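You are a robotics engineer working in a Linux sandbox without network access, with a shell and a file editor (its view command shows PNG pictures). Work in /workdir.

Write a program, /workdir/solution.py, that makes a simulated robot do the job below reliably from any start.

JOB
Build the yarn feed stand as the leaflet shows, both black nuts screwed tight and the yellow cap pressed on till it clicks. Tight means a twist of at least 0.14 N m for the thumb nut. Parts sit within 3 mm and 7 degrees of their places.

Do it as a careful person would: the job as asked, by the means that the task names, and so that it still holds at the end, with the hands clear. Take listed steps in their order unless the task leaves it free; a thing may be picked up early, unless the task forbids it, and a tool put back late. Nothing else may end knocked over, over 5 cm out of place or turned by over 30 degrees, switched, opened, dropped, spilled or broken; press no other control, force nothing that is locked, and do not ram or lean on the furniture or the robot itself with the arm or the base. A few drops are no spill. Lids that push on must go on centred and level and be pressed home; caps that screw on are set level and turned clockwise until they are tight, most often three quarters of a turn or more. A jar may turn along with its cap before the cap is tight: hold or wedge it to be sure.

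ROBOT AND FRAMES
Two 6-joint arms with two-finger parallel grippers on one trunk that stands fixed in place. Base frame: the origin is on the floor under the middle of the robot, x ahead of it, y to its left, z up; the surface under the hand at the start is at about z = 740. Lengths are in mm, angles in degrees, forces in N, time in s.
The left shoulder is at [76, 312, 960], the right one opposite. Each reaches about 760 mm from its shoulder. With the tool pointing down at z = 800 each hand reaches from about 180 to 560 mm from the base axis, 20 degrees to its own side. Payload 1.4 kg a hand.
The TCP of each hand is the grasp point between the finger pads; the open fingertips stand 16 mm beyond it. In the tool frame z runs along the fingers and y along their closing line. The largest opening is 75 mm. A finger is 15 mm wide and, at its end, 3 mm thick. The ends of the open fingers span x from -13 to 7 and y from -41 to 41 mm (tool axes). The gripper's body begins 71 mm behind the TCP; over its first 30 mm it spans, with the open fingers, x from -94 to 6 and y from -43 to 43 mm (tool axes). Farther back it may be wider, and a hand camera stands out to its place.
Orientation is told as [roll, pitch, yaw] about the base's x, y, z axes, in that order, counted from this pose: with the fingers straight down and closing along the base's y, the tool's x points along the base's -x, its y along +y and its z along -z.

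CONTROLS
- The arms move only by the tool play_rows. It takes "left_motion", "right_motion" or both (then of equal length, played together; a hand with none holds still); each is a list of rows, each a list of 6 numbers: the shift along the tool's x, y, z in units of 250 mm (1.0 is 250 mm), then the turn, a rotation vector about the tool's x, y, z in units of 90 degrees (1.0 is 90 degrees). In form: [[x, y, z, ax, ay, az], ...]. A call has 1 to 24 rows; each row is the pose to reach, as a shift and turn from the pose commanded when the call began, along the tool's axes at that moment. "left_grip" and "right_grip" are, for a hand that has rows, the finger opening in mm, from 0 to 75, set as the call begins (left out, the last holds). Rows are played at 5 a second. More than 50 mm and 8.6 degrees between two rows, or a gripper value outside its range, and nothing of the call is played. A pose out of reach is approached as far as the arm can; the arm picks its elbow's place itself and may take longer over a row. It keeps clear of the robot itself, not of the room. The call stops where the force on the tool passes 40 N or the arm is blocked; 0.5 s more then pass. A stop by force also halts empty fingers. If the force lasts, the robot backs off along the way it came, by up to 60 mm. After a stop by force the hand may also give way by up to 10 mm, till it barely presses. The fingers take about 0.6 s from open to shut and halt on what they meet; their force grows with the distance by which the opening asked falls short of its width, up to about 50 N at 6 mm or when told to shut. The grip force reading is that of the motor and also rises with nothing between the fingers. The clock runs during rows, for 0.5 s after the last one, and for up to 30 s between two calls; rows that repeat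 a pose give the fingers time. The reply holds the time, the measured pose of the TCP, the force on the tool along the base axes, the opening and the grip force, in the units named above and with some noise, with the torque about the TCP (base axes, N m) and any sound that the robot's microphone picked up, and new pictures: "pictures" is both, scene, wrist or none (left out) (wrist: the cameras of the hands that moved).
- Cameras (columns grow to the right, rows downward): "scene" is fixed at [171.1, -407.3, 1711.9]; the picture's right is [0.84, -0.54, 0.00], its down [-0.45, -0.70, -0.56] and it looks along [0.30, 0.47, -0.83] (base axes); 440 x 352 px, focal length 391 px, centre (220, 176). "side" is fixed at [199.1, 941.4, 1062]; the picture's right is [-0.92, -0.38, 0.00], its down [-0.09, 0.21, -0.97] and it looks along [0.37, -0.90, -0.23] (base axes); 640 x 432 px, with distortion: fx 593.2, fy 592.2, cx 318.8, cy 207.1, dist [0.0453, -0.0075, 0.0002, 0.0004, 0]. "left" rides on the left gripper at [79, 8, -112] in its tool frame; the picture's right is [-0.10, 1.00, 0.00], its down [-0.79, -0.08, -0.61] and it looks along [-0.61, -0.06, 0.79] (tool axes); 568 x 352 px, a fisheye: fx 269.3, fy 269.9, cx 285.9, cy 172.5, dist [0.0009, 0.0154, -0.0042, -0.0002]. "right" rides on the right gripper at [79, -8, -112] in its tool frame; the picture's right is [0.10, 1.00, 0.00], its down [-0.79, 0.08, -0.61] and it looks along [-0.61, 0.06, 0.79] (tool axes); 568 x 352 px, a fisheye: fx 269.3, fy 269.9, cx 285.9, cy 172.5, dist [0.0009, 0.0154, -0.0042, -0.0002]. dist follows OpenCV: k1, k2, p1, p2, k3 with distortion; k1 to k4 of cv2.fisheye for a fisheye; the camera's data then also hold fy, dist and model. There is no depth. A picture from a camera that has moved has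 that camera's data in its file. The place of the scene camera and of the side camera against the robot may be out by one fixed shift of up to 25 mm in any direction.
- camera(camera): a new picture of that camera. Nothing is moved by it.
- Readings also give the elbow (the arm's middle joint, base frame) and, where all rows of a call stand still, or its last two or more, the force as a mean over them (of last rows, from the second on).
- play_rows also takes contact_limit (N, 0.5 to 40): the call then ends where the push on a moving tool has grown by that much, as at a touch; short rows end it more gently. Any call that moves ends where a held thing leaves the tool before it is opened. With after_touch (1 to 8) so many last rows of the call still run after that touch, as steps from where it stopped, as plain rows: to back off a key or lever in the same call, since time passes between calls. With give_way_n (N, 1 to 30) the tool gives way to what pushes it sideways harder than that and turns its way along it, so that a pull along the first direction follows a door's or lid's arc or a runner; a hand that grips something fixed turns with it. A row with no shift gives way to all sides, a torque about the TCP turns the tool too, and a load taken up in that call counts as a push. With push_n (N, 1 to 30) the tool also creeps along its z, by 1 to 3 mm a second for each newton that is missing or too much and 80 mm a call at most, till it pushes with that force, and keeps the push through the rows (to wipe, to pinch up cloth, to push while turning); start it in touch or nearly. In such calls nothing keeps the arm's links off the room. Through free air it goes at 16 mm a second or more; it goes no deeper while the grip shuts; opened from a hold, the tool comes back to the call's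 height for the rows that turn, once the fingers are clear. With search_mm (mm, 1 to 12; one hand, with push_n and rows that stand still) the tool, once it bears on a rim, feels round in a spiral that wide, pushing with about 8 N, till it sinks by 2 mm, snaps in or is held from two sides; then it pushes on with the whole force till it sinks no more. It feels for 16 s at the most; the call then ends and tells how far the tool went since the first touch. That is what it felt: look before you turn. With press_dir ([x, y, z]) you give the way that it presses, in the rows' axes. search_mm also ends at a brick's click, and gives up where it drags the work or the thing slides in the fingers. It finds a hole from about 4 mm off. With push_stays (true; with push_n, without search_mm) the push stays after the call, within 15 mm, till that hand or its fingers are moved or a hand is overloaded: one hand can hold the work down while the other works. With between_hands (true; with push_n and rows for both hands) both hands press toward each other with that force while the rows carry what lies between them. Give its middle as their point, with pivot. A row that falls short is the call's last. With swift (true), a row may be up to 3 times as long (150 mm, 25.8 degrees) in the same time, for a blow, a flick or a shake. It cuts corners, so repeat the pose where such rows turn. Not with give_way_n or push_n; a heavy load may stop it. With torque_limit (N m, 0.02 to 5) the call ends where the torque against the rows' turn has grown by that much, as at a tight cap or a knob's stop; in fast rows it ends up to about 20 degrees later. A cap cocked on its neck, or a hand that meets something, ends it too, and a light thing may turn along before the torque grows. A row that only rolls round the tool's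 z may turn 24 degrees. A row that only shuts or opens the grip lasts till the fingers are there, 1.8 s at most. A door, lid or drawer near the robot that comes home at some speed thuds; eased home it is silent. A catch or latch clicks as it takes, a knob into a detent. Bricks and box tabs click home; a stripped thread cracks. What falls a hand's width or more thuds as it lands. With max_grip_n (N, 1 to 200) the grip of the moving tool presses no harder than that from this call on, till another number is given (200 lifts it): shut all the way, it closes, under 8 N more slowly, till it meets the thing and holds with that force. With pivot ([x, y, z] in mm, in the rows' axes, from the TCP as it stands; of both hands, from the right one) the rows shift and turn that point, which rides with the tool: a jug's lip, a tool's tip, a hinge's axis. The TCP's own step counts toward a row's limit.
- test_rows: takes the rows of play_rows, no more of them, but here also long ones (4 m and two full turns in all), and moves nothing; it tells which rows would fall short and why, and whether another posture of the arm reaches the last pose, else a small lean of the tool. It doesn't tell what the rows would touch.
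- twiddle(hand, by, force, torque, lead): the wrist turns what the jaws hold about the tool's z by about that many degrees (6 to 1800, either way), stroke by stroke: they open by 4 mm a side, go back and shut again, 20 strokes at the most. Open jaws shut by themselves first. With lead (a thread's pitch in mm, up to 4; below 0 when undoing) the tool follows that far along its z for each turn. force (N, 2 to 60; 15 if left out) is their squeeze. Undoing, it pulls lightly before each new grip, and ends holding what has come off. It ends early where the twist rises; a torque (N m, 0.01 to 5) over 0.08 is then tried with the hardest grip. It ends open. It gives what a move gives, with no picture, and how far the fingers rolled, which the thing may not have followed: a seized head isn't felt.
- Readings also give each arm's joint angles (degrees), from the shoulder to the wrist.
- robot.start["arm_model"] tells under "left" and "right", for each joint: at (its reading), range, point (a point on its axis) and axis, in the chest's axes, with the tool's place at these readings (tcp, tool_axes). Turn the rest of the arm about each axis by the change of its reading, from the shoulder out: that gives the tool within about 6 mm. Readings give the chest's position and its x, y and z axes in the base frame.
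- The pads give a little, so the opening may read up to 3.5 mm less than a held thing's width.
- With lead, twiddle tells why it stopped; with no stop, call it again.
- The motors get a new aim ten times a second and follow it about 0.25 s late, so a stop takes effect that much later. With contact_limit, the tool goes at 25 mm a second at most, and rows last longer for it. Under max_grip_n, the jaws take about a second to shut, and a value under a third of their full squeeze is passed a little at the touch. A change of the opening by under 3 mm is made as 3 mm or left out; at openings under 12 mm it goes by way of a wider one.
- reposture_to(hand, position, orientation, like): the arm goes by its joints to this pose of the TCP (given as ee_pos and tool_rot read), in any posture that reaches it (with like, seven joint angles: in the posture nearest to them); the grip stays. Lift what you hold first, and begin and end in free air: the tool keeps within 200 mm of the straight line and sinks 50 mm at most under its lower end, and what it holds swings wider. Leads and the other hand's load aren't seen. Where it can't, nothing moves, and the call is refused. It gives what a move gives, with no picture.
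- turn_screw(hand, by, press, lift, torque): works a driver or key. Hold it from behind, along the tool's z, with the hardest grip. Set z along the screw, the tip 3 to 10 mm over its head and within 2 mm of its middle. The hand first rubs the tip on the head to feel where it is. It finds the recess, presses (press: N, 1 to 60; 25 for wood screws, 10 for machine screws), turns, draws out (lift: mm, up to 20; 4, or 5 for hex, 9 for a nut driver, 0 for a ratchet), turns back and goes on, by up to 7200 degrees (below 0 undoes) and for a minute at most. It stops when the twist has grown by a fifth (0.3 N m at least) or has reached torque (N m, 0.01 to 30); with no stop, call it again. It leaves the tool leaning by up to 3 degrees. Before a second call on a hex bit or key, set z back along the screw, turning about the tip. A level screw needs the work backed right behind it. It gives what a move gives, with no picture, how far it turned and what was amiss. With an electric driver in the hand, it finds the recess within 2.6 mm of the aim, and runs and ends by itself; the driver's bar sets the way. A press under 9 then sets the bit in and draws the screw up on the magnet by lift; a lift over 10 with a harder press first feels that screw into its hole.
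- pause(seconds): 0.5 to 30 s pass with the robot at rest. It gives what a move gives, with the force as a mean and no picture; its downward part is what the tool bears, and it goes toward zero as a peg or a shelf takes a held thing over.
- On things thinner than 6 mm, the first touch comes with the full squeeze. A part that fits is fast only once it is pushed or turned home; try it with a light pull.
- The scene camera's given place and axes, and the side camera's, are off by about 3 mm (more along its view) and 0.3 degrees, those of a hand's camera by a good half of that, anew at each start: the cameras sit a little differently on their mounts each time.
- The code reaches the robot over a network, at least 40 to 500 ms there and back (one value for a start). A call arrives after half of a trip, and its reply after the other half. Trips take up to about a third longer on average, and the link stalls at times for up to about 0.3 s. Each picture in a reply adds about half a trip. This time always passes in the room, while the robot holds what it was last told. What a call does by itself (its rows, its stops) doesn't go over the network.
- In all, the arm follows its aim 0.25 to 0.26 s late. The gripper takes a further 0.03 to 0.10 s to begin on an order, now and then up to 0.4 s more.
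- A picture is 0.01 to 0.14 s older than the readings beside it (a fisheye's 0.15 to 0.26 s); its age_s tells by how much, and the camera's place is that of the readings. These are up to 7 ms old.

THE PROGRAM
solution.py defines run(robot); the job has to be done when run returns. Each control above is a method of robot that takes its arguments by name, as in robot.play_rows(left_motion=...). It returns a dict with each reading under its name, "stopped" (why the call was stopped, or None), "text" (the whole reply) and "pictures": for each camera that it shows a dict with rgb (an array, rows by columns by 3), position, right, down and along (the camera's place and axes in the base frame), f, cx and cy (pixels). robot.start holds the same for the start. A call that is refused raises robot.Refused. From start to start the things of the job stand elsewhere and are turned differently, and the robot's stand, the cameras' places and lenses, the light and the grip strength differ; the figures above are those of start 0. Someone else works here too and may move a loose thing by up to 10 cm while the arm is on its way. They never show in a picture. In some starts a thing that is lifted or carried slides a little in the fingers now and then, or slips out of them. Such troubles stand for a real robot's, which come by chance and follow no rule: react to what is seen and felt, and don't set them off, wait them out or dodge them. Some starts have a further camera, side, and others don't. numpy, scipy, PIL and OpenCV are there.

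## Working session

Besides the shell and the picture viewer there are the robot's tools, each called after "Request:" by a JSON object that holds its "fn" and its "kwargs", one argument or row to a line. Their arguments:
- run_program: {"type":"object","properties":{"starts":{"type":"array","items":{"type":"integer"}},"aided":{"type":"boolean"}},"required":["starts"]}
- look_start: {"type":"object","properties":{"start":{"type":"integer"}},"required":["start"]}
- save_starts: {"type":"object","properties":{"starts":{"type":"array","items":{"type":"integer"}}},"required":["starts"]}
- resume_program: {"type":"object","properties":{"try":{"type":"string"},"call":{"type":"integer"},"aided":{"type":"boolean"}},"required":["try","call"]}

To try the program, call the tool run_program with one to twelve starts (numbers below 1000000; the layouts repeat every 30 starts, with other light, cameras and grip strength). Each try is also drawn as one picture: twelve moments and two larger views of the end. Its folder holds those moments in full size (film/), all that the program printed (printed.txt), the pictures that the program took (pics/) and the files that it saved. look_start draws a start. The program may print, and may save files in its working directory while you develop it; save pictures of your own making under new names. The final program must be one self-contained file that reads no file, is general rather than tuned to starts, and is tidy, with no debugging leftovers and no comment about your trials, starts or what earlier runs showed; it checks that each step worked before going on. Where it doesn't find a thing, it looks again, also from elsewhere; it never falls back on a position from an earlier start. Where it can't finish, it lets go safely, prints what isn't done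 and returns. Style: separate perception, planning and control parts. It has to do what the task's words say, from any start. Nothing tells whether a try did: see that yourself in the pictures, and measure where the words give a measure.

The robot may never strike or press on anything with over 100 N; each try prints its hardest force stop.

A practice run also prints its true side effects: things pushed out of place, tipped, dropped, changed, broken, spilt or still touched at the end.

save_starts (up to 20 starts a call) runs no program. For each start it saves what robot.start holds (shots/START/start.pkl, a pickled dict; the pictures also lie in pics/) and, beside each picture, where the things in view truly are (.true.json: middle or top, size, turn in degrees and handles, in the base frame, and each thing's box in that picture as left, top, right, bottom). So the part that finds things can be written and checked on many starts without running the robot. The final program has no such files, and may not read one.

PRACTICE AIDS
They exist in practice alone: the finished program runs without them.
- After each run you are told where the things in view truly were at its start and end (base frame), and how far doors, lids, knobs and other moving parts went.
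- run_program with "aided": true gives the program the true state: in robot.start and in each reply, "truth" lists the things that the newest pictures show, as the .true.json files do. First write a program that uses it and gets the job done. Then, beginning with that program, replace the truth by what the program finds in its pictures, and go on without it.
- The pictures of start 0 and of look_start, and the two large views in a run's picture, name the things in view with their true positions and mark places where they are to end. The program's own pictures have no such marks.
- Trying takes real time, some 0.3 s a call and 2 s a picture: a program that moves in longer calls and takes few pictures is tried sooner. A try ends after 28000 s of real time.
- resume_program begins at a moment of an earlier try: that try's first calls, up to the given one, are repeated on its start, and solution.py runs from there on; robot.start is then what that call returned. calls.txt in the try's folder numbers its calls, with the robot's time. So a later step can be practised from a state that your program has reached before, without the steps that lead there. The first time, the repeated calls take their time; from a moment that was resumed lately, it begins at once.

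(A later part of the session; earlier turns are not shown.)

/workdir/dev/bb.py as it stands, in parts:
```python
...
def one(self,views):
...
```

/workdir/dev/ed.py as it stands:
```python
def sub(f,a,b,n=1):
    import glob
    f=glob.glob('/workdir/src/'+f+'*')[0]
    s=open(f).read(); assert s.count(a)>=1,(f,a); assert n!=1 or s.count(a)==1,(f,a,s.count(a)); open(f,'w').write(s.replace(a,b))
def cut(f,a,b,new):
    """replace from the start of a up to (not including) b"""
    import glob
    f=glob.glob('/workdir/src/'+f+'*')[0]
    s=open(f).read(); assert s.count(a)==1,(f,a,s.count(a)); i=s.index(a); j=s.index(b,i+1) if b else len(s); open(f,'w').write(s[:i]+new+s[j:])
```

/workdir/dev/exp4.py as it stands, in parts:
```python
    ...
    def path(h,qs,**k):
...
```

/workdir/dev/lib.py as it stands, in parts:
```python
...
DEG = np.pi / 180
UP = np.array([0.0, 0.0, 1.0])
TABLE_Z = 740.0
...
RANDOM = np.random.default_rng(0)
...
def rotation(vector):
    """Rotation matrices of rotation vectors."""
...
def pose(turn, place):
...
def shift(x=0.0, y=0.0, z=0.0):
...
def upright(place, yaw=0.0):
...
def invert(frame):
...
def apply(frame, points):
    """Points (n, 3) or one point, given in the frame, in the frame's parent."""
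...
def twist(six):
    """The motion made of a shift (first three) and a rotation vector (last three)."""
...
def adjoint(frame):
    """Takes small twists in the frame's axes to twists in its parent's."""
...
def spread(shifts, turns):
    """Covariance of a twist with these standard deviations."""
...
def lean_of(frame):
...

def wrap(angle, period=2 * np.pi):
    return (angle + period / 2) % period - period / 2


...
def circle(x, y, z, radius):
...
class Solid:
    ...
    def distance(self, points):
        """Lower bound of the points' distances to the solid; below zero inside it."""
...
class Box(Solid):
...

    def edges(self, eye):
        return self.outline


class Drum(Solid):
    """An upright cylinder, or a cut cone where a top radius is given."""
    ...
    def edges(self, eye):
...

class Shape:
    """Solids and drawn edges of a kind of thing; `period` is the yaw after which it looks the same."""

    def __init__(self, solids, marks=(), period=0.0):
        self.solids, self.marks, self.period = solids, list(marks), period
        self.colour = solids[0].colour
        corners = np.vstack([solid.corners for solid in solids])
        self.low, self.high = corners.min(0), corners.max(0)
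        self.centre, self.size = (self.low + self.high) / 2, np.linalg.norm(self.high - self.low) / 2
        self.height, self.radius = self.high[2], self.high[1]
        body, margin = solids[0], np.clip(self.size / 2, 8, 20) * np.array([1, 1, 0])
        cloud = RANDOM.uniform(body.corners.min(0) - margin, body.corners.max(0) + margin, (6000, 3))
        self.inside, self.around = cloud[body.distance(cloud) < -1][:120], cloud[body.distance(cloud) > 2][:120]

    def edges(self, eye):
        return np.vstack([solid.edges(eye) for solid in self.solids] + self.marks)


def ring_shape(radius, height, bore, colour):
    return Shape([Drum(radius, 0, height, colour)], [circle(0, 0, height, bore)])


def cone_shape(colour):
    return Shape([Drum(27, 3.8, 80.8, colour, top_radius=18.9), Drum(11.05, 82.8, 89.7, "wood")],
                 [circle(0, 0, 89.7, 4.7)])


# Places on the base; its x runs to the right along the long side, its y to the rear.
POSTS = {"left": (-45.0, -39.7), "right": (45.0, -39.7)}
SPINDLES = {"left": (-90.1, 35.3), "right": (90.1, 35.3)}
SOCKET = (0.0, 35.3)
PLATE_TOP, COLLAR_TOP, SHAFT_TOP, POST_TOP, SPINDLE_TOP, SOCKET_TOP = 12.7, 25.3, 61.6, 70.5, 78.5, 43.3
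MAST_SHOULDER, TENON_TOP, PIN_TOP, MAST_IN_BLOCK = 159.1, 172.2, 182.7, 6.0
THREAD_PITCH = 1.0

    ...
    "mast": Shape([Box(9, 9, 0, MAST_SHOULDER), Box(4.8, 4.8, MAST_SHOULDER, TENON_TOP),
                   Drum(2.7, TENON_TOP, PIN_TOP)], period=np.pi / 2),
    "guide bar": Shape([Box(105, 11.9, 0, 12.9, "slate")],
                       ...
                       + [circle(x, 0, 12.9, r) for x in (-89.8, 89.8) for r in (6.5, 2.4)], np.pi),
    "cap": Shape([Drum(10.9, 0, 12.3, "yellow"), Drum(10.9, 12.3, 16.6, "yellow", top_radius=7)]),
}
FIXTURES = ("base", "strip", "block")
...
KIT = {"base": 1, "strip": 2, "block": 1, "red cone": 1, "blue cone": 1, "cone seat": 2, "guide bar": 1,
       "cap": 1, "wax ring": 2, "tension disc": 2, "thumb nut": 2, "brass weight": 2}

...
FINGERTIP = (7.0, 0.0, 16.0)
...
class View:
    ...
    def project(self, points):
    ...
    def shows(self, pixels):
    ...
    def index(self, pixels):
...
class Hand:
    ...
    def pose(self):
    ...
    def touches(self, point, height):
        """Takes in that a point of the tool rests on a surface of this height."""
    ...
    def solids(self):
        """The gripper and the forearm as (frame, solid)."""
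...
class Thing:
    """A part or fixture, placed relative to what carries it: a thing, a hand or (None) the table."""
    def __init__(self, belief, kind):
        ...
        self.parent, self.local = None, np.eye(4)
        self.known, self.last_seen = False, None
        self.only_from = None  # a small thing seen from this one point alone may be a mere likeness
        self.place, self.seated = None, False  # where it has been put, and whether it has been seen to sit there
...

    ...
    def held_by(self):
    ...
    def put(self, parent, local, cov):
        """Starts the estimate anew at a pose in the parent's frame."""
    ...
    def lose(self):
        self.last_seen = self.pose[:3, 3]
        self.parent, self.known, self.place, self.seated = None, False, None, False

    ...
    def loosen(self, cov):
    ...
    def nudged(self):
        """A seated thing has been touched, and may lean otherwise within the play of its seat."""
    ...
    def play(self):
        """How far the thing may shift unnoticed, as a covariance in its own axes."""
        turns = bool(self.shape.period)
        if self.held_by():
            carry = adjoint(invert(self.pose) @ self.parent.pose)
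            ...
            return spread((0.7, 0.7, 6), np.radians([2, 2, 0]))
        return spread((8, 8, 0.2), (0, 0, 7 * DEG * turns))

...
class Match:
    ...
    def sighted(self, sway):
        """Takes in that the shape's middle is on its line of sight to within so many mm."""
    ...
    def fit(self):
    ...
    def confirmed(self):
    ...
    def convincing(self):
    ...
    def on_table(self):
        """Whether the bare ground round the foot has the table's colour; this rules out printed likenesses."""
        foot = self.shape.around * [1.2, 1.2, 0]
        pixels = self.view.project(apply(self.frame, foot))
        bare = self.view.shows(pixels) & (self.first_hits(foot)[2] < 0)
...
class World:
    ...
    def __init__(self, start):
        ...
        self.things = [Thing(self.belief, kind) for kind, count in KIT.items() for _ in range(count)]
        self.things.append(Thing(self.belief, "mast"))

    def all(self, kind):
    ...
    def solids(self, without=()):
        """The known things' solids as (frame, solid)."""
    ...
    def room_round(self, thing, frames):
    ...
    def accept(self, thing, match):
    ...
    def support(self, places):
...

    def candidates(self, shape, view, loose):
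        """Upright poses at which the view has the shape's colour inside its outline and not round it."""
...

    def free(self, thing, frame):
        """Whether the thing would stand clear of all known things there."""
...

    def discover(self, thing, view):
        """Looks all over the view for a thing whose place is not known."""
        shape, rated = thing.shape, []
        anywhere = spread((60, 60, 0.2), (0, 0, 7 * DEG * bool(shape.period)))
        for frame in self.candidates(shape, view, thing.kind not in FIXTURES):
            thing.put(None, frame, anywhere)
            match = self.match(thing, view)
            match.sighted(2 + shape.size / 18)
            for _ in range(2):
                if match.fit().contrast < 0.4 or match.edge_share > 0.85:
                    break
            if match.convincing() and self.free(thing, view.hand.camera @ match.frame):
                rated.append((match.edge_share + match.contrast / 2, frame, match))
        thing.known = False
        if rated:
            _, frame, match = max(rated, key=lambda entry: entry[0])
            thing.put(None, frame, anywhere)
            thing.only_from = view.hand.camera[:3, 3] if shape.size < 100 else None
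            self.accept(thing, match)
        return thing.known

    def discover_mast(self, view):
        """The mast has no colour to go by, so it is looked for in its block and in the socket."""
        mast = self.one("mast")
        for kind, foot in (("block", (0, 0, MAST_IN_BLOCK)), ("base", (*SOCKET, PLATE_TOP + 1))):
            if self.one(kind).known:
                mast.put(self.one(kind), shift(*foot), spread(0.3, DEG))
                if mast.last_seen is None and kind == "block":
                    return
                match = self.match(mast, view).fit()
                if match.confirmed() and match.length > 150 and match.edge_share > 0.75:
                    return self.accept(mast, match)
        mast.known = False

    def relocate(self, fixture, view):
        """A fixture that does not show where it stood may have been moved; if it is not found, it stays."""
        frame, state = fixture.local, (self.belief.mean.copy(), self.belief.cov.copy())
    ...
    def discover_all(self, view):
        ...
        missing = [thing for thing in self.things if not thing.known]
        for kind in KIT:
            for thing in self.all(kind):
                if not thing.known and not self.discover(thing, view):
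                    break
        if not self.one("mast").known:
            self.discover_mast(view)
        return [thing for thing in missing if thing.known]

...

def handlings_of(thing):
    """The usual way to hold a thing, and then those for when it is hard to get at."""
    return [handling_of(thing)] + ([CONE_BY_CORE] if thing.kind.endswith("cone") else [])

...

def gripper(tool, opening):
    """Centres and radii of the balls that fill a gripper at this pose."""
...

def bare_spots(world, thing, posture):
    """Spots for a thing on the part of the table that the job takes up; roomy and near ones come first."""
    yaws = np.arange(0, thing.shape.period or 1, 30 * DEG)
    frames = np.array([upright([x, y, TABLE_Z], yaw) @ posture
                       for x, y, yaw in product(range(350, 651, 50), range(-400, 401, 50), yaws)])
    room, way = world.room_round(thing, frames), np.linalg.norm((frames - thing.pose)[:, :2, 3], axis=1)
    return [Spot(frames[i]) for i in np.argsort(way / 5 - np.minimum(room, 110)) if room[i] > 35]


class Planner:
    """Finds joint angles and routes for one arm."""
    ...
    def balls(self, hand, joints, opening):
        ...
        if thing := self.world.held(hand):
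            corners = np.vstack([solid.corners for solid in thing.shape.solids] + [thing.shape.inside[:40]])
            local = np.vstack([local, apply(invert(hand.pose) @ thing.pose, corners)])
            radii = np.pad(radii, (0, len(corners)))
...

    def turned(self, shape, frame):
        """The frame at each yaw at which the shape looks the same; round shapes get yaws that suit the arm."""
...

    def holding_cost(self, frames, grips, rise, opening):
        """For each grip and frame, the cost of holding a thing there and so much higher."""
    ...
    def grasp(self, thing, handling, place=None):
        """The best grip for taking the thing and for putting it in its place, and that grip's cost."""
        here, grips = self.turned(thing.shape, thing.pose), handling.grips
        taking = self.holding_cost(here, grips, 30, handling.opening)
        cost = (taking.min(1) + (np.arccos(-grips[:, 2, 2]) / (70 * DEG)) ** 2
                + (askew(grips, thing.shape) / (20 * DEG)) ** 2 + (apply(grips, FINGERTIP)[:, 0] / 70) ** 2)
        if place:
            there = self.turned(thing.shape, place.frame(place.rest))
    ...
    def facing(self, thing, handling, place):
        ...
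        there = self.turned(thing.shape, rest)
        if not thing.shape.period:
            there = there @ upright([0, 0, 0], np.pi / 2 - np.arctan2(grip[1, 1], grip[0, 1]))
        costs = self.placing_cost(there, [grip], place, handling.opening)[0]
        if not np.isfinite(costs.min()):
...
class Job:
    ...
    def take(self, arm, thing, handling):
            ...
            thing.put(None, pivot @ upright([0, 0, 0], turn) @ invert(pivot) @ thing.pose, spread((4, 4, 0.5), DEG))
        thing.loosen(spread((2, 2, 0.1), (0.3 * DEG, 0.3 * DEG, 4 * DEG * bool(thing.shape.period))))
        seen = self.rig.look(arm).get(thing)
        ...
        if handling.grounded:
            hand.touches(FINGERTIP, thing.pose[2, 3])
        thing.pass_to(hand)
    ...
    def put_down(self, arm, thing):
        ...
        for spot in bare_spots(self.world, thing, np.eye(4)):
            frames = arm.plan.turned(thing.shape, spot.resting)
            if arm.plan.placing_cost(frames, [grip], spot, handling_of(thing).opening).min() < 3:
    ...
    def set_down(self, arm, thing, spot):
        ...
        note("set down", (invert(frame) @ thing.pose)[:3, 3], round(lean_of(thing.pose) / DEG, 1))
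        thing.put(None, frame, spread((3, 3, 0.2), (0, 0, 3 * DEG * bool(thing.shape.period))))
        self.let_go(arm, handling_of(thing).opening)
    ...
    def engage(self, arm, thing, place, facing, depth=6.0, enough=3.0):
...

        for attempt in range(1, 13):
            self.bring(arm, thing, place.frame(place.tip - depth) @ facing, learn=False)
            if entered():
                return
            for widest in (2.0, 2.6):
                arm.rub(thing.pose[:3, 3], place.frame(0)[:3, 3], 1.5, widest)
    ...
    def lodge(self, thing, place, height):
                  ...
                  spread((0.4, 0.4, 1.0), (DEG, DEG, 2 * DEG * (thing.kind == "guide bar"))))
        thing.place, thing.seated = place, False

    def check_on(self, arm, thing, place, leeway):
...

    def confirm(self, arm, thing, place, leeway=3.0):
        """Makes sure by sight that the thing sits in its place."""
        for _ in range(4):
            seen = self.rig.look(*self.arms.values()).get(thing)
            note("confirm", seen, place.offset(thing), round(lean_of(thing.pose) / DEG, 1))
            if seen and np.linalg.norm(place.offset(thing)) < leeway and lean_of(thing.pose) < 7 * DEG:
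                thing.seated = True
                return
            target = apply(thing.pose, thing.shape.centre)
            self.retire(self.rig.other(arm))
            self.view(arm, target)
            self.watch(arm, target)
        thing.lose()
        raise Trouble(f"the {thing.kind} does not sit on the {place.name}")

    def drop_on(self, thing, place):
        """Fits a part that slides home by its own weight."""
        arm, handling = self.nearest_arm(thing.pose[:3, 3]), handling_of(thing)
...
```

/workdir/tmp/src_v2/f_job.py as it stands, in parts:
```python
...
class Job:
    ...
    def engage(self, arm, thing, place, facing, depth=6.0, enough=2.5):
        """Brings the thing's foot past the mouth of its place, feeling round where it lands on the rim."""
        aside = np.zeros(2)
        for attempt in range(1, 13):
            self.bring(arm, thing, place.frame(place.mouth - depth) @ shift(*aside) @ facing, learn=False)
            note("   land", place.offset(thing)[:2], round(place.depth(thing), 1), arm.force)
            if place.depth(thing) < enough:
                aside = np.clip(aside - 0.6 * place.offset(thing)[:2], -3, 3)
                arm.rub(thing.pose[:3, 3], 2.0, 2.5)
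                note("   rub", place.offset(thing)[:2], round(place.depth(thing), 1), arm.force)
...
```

```bash
cd /workdir && cp -r src tmp/src_025 && python3 - <<'EOF'
import sys; sys.path.insert(0,'dev')
from ed import *
# ---- geometry / models
sub('a','''def wrap(angle''','''def toppled(frame):
    return lean_of(frame) > 45 * DEG


def wrap(angle''')
cut('b','class Shape:','    def edges(self, eye):\n        return np.vstack([solid','''class Shape:
    """Solids and drawn edges of a kind of thing.

    `period` is the yaw after which it looks the same, and `topple` the angle at which it can lie on its side.
    """

    def __init__(self, solids, marks=(), period=0.0, topple=None):
        self.solids, self.marks, self.period = solids, list(marks), period
        self.colour = solids[0].colour
        self.corners = np.vstack([solid.corners for solid in solids])
        low, high = self.corners.min(0), self.corners.max(0)
        self.centre, self.size = (low + high) / 2, np.linalg.norm(high - low) / 2
        self.height, self.radius = high[2], high[1]
        body, margin = solids[0], np.clip(self.size / 2, 8, 20) * np.array([1, 1, 0])
        cloud = RANDOM.uniform(body.corners.min(0) - margin, body.corners.max(0) + margin, (6000, 3))
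        self.inside, self.around = cloud[body.distance(cloud) < -1][:120], cloud[body.distance(cloud) > 2][:120]
        self.postures = [np.eye(4)]
        if topple:
            lying = twist([0, 0, 0, 0, topple, 0]) @ shift(*-self.centre)
            self.postures.append(shift(z=-self.ground(lying)) @ lying)

    def ground(self, frame):
        return apply(frame, self.corners)[:, 2].min()

    def yaw_period(self, frame):
        return 2 * np.pi if toppled(frame) else self.period

    def sliding(self, frame, length, angle):
        """Covariance, in the shape's own axes, of a slide and a turn on the table."""
        lying, carry = toppled(frame), adjoint(pose(frame[:3, :3].T, self.centre))
        turns = (2 * DEG * lying, 2 * DEG * lying, angle * bool(self.yaw_period(frame)))
        return carry @ spread((length, length, 0.2 + lying), turns) @ carry.T

''')
sub('b','[circle(0, 0, height, bore)])','[circle(0, 0, height, bore)], topple=90 * DEG)')
sub('b','[circle(0, 0, 89.7, 4.7)])','[circle(0, 0, 89.7, 4.7)], topple=96 * DEG)')
sub('b','Drum(2.7, TENON_TOP, PIN_TOP)], period=np.pi / 2),','Drum(2.7, TENON_TOP, PIN_TOP)], period=np.pi / 2, topple=90 * DEG),')
sub('b','top_radius=7)]),','top_radius=7)], topple=90 * DEG),')
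# ---- perception
sub('c','''        turns = bool(self.shape.period)
        if self.held_by():''','''        if self.held_by():''')
sub('c','return spread((8, 8, 0.2), (0, 0, 7 * DEG * turns))','return self.shape.sliding(self.pose, 8, 7 * DEG)')
sub('c','''        foot = self.shape.around * [1.2, 1.2, 0]
        pixels''','''        frame = self.view.hand.camera @ self.frame
        foot = apply(frame, 1.2 * self.shape.around - 0.2 * self.shape.centre)
        foot = apply(invert(frame), foot * [1, 1, 0] + self.shape.ground(frame) * UP)
        pixels''')
cut('c','    def candidates(self, shape','    def free(self','''    def candidates(self, shape, posture, view, loose):
        """Poses at which the view has the shape's colour inside its outline and not round it."""
        def rate(frames, count):
            seen = invert(camera) @ frames @ posture
            inside, around = (colour[view.index(view.project(apply(seen, points[:count])))].mean(1)
                              for points in (shape.inside, shape.around))
            return inside - around

        colour, camera, period = view.colour(shape.colour), view.hand.camera, shape.yaw_period(posture)
        pixels = np.argwhere(colour > 0.6)[:, ::-1]
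        rays = view.rays(pixels) @ camera[:3, :3].T
        rays = rays[(rays[:, 2] < -0.3) & view.shows(pixels)]
        if len(rays) < 15:
            return []
        rays = rays[RANDOM.integers(len(rays), size=5000)]
        yaws, points = RANDOM.uniform(0, period, len(rays)), apply(posture, RANDOM.choice(shape.inside, len(rays)))
        points, heights = (rotation(np.outer(yaws, UP)) @ points[..., None])[..., 0], TABLE_Z
        for _ in range(2):
            places = camera[:3, 3] + rays * ((heights + points[:, 2] - camera[2, 3]) / rays[:, 2])[:, None] - points
            heights = self.support(places) if loose else heights
        frames = upright(places, yaws)[(places[:, 0] > 150) & (places[:, 0] < 880) & (np.abs(places[:, 1]) < 600)]
        merit, found = rate(frames, 40), []
        while len(found) < 6 and len(merit) and merit.max() > 0.2:
            best = first = frames[merit.argmax()]
            for scale in (0.2, 0.1, 0.05):
                steps = RANDOM.normal(0, scale, (150, 3)) * [shape.size, shape.size, 1.5 * bool(period)]
                tries = best @ upright(steps * [1, 1, 0], steps[:, 2])
                best = tries[rate(tries, 120).argmax()]
            found.append(best @ posture)
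            for frame in (first, best):
                near = np.linalg.norm(frames[:, :3, 3] - frame[:3, 3], axis=1) < max(12, 0.4 * shape.size)
                merit[near & (frames[:, :3, 0] @ frame[:3, 0] > (0 if period > np.pi else -2))] = 0
        return found

''')
cut('c','    def discover(self, thing, view):','    def relocate(self','''    def discover(self, thing, view):
        """Looks all over the view for a thing whose place is not known; one that was lost may have toppled."""
        shape, rated = thing.shape, []
        for posture in shape.postures[:1 if thing.last_seen is None else None]:
            for frame in self.candidates(shape, posture, view, thing.kind not in FIXTURES):
                thing.put(None, frame, shape.sliding(frame, 60, 7 * DEG))
                match = self.match(thing, view)
                match.sighted(2 + shape.size / 18)
                for _ in range(2):
                    if match.fit().contrast < 0.4 or match.edge_share > 0.85:
                        break
                if match.convincing() and self.free(thing, view.hand.camera @ match.frame):
                    rated.append((match.edge_share + match.contrast / 2, frame, match))
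        thing.known = False
        if rated:
            _, frame, match = max(rated, key=lambda entry: entry[0])
            thing.put(None, frame, shape.sliding(frame, 60, 7 * DEG))
            thing.only_from = view.hand.camera[:3, 3] if shape.size < 100 else None
            self.accept(thing, match)
        return thing.known

    def discover_in_seat(self, thing, view):
        """Looks for a thing on or in what has last carried it. The mast starts in its block."""
        if thing.last_seat and thing.last_seat[0].known:
            carrier, local, place = thing.last_seat
            thing.put(carrier, local, spread(0.3, DEG))
            if thing.last_seen is not None:
                match = self.match(thing, view, thing.play()).fit()
                thing.known = match.confirmed() and match.length > 3 * thing.shape.size and match.edge_share > 0.75
                if thing.known:
                    thing.place = place
                    thing.loosen(thing.play())
                    self.accept(thing, match)
        return thing.known

''')
cut('c','        for kind in KIT:\n            for thing in self.all(kind):','        return [thing for thing in missing','''        for kind in KIT:
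            for thing in self.all(kind):
                if not (thing.known or self.discover_in_seat(thing, view) or self.discover(thing, view)):
                    break
''')
sub('c','''        self.things.append(Thing(self.belief, "mast"))
''','''        self.one("mast").last_seat = self.one("block"), shift(z=MAST_IN_BLOCK), None
''')
sub('b','"cap": 1, "wax ring": 2, "tension disc": 2, "thumb nut": 2, "brass weight": 2}','"cap": 1, "wax ring": 2, "tension disc": 2, "thumb nut": 2, "brass weight": 2, "mast": 1}')
sub('c','''        self.known, self.last_seen = False, None
''','''        self.known, self.last_seen, self.last_seat = False, None, None
''')
sub('c','self.last_seen = self.pose[:3, 3]','self.last_seen = apply(self.pose, self.shape.centre)')
# ---- planning
sub('d','''def handlings_of(thing):
    """The usual way to hold a thing, and then those for when it is hard to get at."""
''','''def toppled_handling(thing):
    """Grips from above, across the axis of a thing that lies on its side."""
    usual, lying = handling_of(thing), thing.shape.postures[1]
    along = {"mast": 120, "red cone": 60, "blue cone": 60}.get(thing.kind, thing.shape.height / 2)
    x, _, height = apply(lying, along * UP)
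    lift = max(0.0, height - 12)
    grips = [invert(lying) @ upright([x, 0, 0], yaw) @ low_grip(tilt * DEG, lift)
             for yaw, tilt in product((0, np.pi), range(-50, 51, 10))]
    return Handling(grips, usual.width, 60, not lift, min(75, usual.width + 30))


def handlings_of(thing):
    """The usual way to hold a thing, and then those for when it is hard to get at."""
    if toppled(thing.pose):
        return [toppled_handling(thing)]
''')
cut('d','def bare_spots(world','class Planner','''def bare_spots(world, thing, posture):
    """Spots for a thing on the part of the table that the job takes up; roomy and near ones come first."""
    yaws = np.arange(0, thing.shape.yaw_period(posture) or 0.1, 30 * DEG)
    frames = np.array([upright([x, y, TABLE_Z], yaw) @ posture
                       for x, y, yaw in product(range(350, 651, 50), range(-400, 401, 50), yaws)])
    room, way = world.room_round(thing, frames), np.linalg.norm((frames - thing.pose)[:, :2, 3], axis=1)
    return [Spot(frames[i]) for i in np.argsort(way / 5 - np.minimum(room, 110)) if room[i] > 35]


''')
cut('d','    def turned(self, shape, frame):','    def holding_cost','')
sub('d','''def gripper(tool, opening):''','''def turned(shape, frame):
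    """The frame at each yaw at which the shape looks the same."""
    return frame @ upright([0, 0, 0], np.arange(0, 0.1 if toppled(frame) else 359 * DEG, shape.period or 10 * DEG))


def gripper(tool, opening):''')
sub('d','self.turned(','turned(',0)
sub('f','arm.plan.turned(','turned(')
sub('d','''        if not thing.shape.period:
            there = there @ upright([0, 0, 0], np.pi / 2 - np.arctan2(grip[1, 1], grip[0, 1]))
''','')
sub('d','''            corners = np.vstack([solid.corners for solid in thing.shape.solids] + [thing.shape.inside[:40]])
''','''            corners = np.vstack([thing.shape.corners, thing.shape.inside[:40]])
''')
sub('d','''        cost = (taking.min(1) + (np.arccos(-grips[:, 2, 2]) / (70 * DEG)) ** 2
                + (askew(grips, thing.shape) / (20 * DEG)) ** 2 + (apply(grips, FINGERTIP)[:, 0] / 70) ** 2)
''','''        cost = (taking.min(1) + (np.arccos(-(thing.pose @ grips)[:, 2, 2].clip(-1, 1)) / (70 * DEG)) ** 2
                + (askew(grips, thing.shape) / (20 * DEG)) ** 2 + (apply(grips, FINGERTIP)[:, 0] / 70) ** 2)
''')
# ---- job
sub('f','thing.loosen(spread((2, 2, 0.1), (0.3 * DEG, 0.3 * DEG, 4 * DEG * bool(thing.shape.period))))','thing.loosen(thing.shape.sliding(thing.pose, 2, 4 * DEG) + spread(0, (0.3 * DEG, 0.3 * DEG, 0)))')
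sub('f','hand.touches(FINGERTIP, thing.pose[2, 3])','hand.touches(FINGERTIP, thing.shape.ground(thing.pose))')
sub('f','thing.put(None, frame, spread((3, 3, 0.2), (0, 0, 3 * DEG * bool(thing.shape.period))))','thing.put(None, frame, thing.shape.sliding(frame, 3, 3 * DEG))')
sub('f','''        thing.place, thing.seated = place, False
''','''        thing.place, thing.seated, thing.last_seat = place, False, (place.carrier, thing.local, place)
''')
cut('f','    def confirm(self, arm','    def drop_on','''    def confirm(self, arm, thing, place, leeway=3.0):
        """Makes sure by sight that the thing is on its axis, level, and down to within the leeway."""
        place.carrier.nudged()
        for _ in range(4):
            seen = self.rig.look(*self.arms.values()).get(thing)
            note("confirm", seen, place.offset(thing), round(lean_of(thing.pose) / DEG, 1))
            if seen and (np.abs(place.offset(thing)) < (4, 4, leeway)).all() and lean_of(thing.pose) < 7 * DEG:
                thing.seated = True
                return
            target = apply(thing.pose, thing.shape.centre)
            self.retire(self.rig.other(arm))
            self.view(arm, target)
            self.watch(arm, target)
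        thing.lose()
        raise Trouble(f"the {thing.kind} does not sit on the {place.name}")

''')
sub('f','''        for attempt in range(1, 13):
            self.bring(arm, thing, place.frame(place.tip - depth) @ facing, learn=False)
            if entered():
                return
''','''        aside = np.zeros(2)
        for attempt in range(1, 13):
            self.bring(arm, thing, place.frame(place.tip - depth) @ shift(*aside) @ facing, learn=False)
            if entered():
                return
            aside = np.clip(aside - 0.5 * place.offset(thing)[:2], -3, 3)
''')
EOF
grep -n "\.low\b\|\.high\b" src/*.py dev/mock.py dev/sv.py dev/bb.py tmp/t2.py; cat tmp/t2.py | head -50
```

```text
"""offline planning over all layouts from the truths"""
import sys,pickle,json,glob,time
sys.path.insert(0,'/workdir/dev')
from lib import *
np.set_printoptions(precision=2,suppress=True,linewidth=200)
def truths(i):
    out={}
    for f in glob.glob(f'/workdir/shots/{i}/pics/*.true.json'):
        for t in json.load(open(f))['things']: out[(t['name'],tuple(t['centre']))]=t
    return list(out.values())
class R: pass
def setup(i):
    r=R(); r.start=pickle.load(open(f'/workdir/shots/{i}/start.pkl','rb')); j=Job(r); w=j.world
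    for t in truths(i):
        k={'feed stand base':'base','square mast':'mast','mast cap':'cap'}.get(t['name'],t['name'])
        if k=='yarn cone': k='red cone' if t['centre'][1]<0 else 'blue cone'
        th=[x for x in w.all(k) if not x.known]
        if th: th[0].put(None,upright([*t['centre'][:2],t['foot_top_z'][0]],t['yaw']*DEG),spread(.1,0))
    m=w.one('mast')
    if m.known: w.one('block').put(None,m.pose@shift(z=-6),spread(.1,0))
    return j
def hold(arm,thing,grip):
    q=arm.plan.solve(shift(z=30)@thing.pose@grip)[0]; arm.hand.joints=q
    thing.put(arm.hand,invert(grip),spread(.1,0))
if __name__=='__main__':
  for i in map(int,sys.argv[1:]) if sys.argv[1:] else range(30):
    j=setup(i); w=j.world; out=[]; t0=time.time()
    for kind,side,place,fit in j.steps:
        c=[t for t in w.all(kind) if t.loose()]
        if not c: out.append('no '+kind); continue
        th=max(c,key=lambda t:t.pose[1,3]*j.arms[side].plan.outward); arm=j.arms[side]; h=handling_of(th)
        for a in j.arms.values(): a.hand.joints=a.plan.home()
        if kind in('thumb nut','mast','guide bar','cap','red cone'):
            g,cost=arm.plan.grasp(th,h,None if kind=='guide bar' else place)
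            s='%s %.1f t%d'%(kind.split()[-1],cost,round(np.arccos(-g[2,2])/DEG))
            if kind=='thumb nut':
                hold(arm,th,g)
                try: _,a,b=arm.plan.stroke(place.frame(place.mouth),[g],h.opening); s+=' %d'%round((a-b)/DEG)
                except Trouble: s+=' X'
                th.put(place.carrier,shift(*place.at,place.rest),spread(.1,0)); th.fitted=True
                gg,a,b=arm.plan.stroke(place.frame(place.rest),h.grips,h.opening); s+=' (t%d %d)'%(round(np.arccos(-gg[2,2])/DEG),round((a-b)/DEG))
            if kind=='guide bar':
                sk=askew(g,th.shape); tip=apply(g,FINGERTIP); s+=' sk%d at%d'%(round(sk/DEG),tip[0])
                g=shift(tip[0],0,0)@upright([0,0,0],-sk)@shift(-tip[0],0,0)@g; hold(arm,th,g); arm.hand.opening=23
                try:
                    f,gr=j.arms['right'].plan.meeting(arm.plan,th,BAR_BY_FACES,place); s+=' meet%s y%d'%(f[:3,3].astype(int),round(yaw_of(f)/DEG))
                    th.put(j.arms['right'].hand,invert(gr),spread(.1,0))
                    s+=' pl %.1f'%j.arms['right'].plan.placing_cost(j.arms['right'].plan.turned(th.shape,place.frame(place.rest)),[gr],place,40).min()
                except Trouble as e: s+=' X'
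            out.append(s)
```

```bash
cd /workdir && wc -l src/*.py && ls dev tmp | head -100 && cat dev/build.py
```

```text
   248 src/a_geometry.py
   139 src/b_models.py
   681 src/c_perception.py
   354 src/d_planning.py
   219 src/e_control.py
   622 src/f_job.py
  2263 total
dev:
bb.py
build.py
crop.py
devtools.py
ed.py
exp1.py
exp10.py
exp11.py
exp12.py
exp13.py
exp2.py
exp3.py
exp4.py
exp5.py
exp6.py
exp7.py
exp8.py
exp9.py
far.py
harness.py
jl.py
kin.py
lagdata.py
lib.py
mock.py
mont.py
ov.py
pv.py
rel.py
replay.py
st.py
sv.py
svim.py
tr.py
vis0.py

tmp:
a.txt
a1.py
a2.py
a3.py
a4.py
a5.py
a6.py
b.txt
b2.py
ba.py
ba0.pkl
ba1.pkl
ba2.py
ba3.py
ba4.py
band.py
bb11.pkl
bb20.pkl
bc11.pkl
bc20.pkl
blk.py
blk.txt
blk2.py
c.png
col.py
col2.py
cone_021_start44.pkl
cone_022_start56.pkl
cone_022_start58.pkl
cone_023_start67.pkl
cone_023_start75.pkl
cone_023_start93.pkl
e1.py
e2.py
e3.py
e4.py
e5.py
f1.py
f2.py
gm.py
j3.py
k.py
lag.pkl
lag.py
leaf.png
m.png
m1.png
m1.py
m63.png
mask_left.png
mask_right.png
mean_left.png
mean_right.png
mk1.txt
mk2.txt
n1.py
n2.py
o1
o1.txt
o11.txt
o2
o2.txt
"""build.py [dev file | RUN:CALL ...] : concatenates src/*.py (+ dev extras, + a checkpoint) into solution.py"""
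import glob,sys,zlib,base64,re
src=''.join(open(f).read() for f in sorted(glob.glob('/workdir/src/*.py')))
open('/workdir/dev/lib.py','w').write(src)
if len(sys.argv)>1 and sys.argv[1]=='lib': sys.exit()
if len(sys.argv)==1:
    src=src.replace('def note(*words):\n    pass\n\n\n','')
    src=re.sub(r'^ *note\(.*\n','',src,flags=re.M)
    assert 'note(' not in src
    compile(src,'solution.py','exec')
for f in sys.argv[1:]:
    if ':' in f:
        r,n=f.split(':'); d=sorted(glob.glob('/workdir/runs/'+r+'*'))[-1]
        src+='\nCKPT=%r\n'%base64.b64encode(zlib.compress(open(d+'/ck_%s.pkl'%n,'rb').read()))
    else: src+='\n\n'+open('/workdir/dev/'+f).read()
open('/workdir/solution.py','w').write(src)
```

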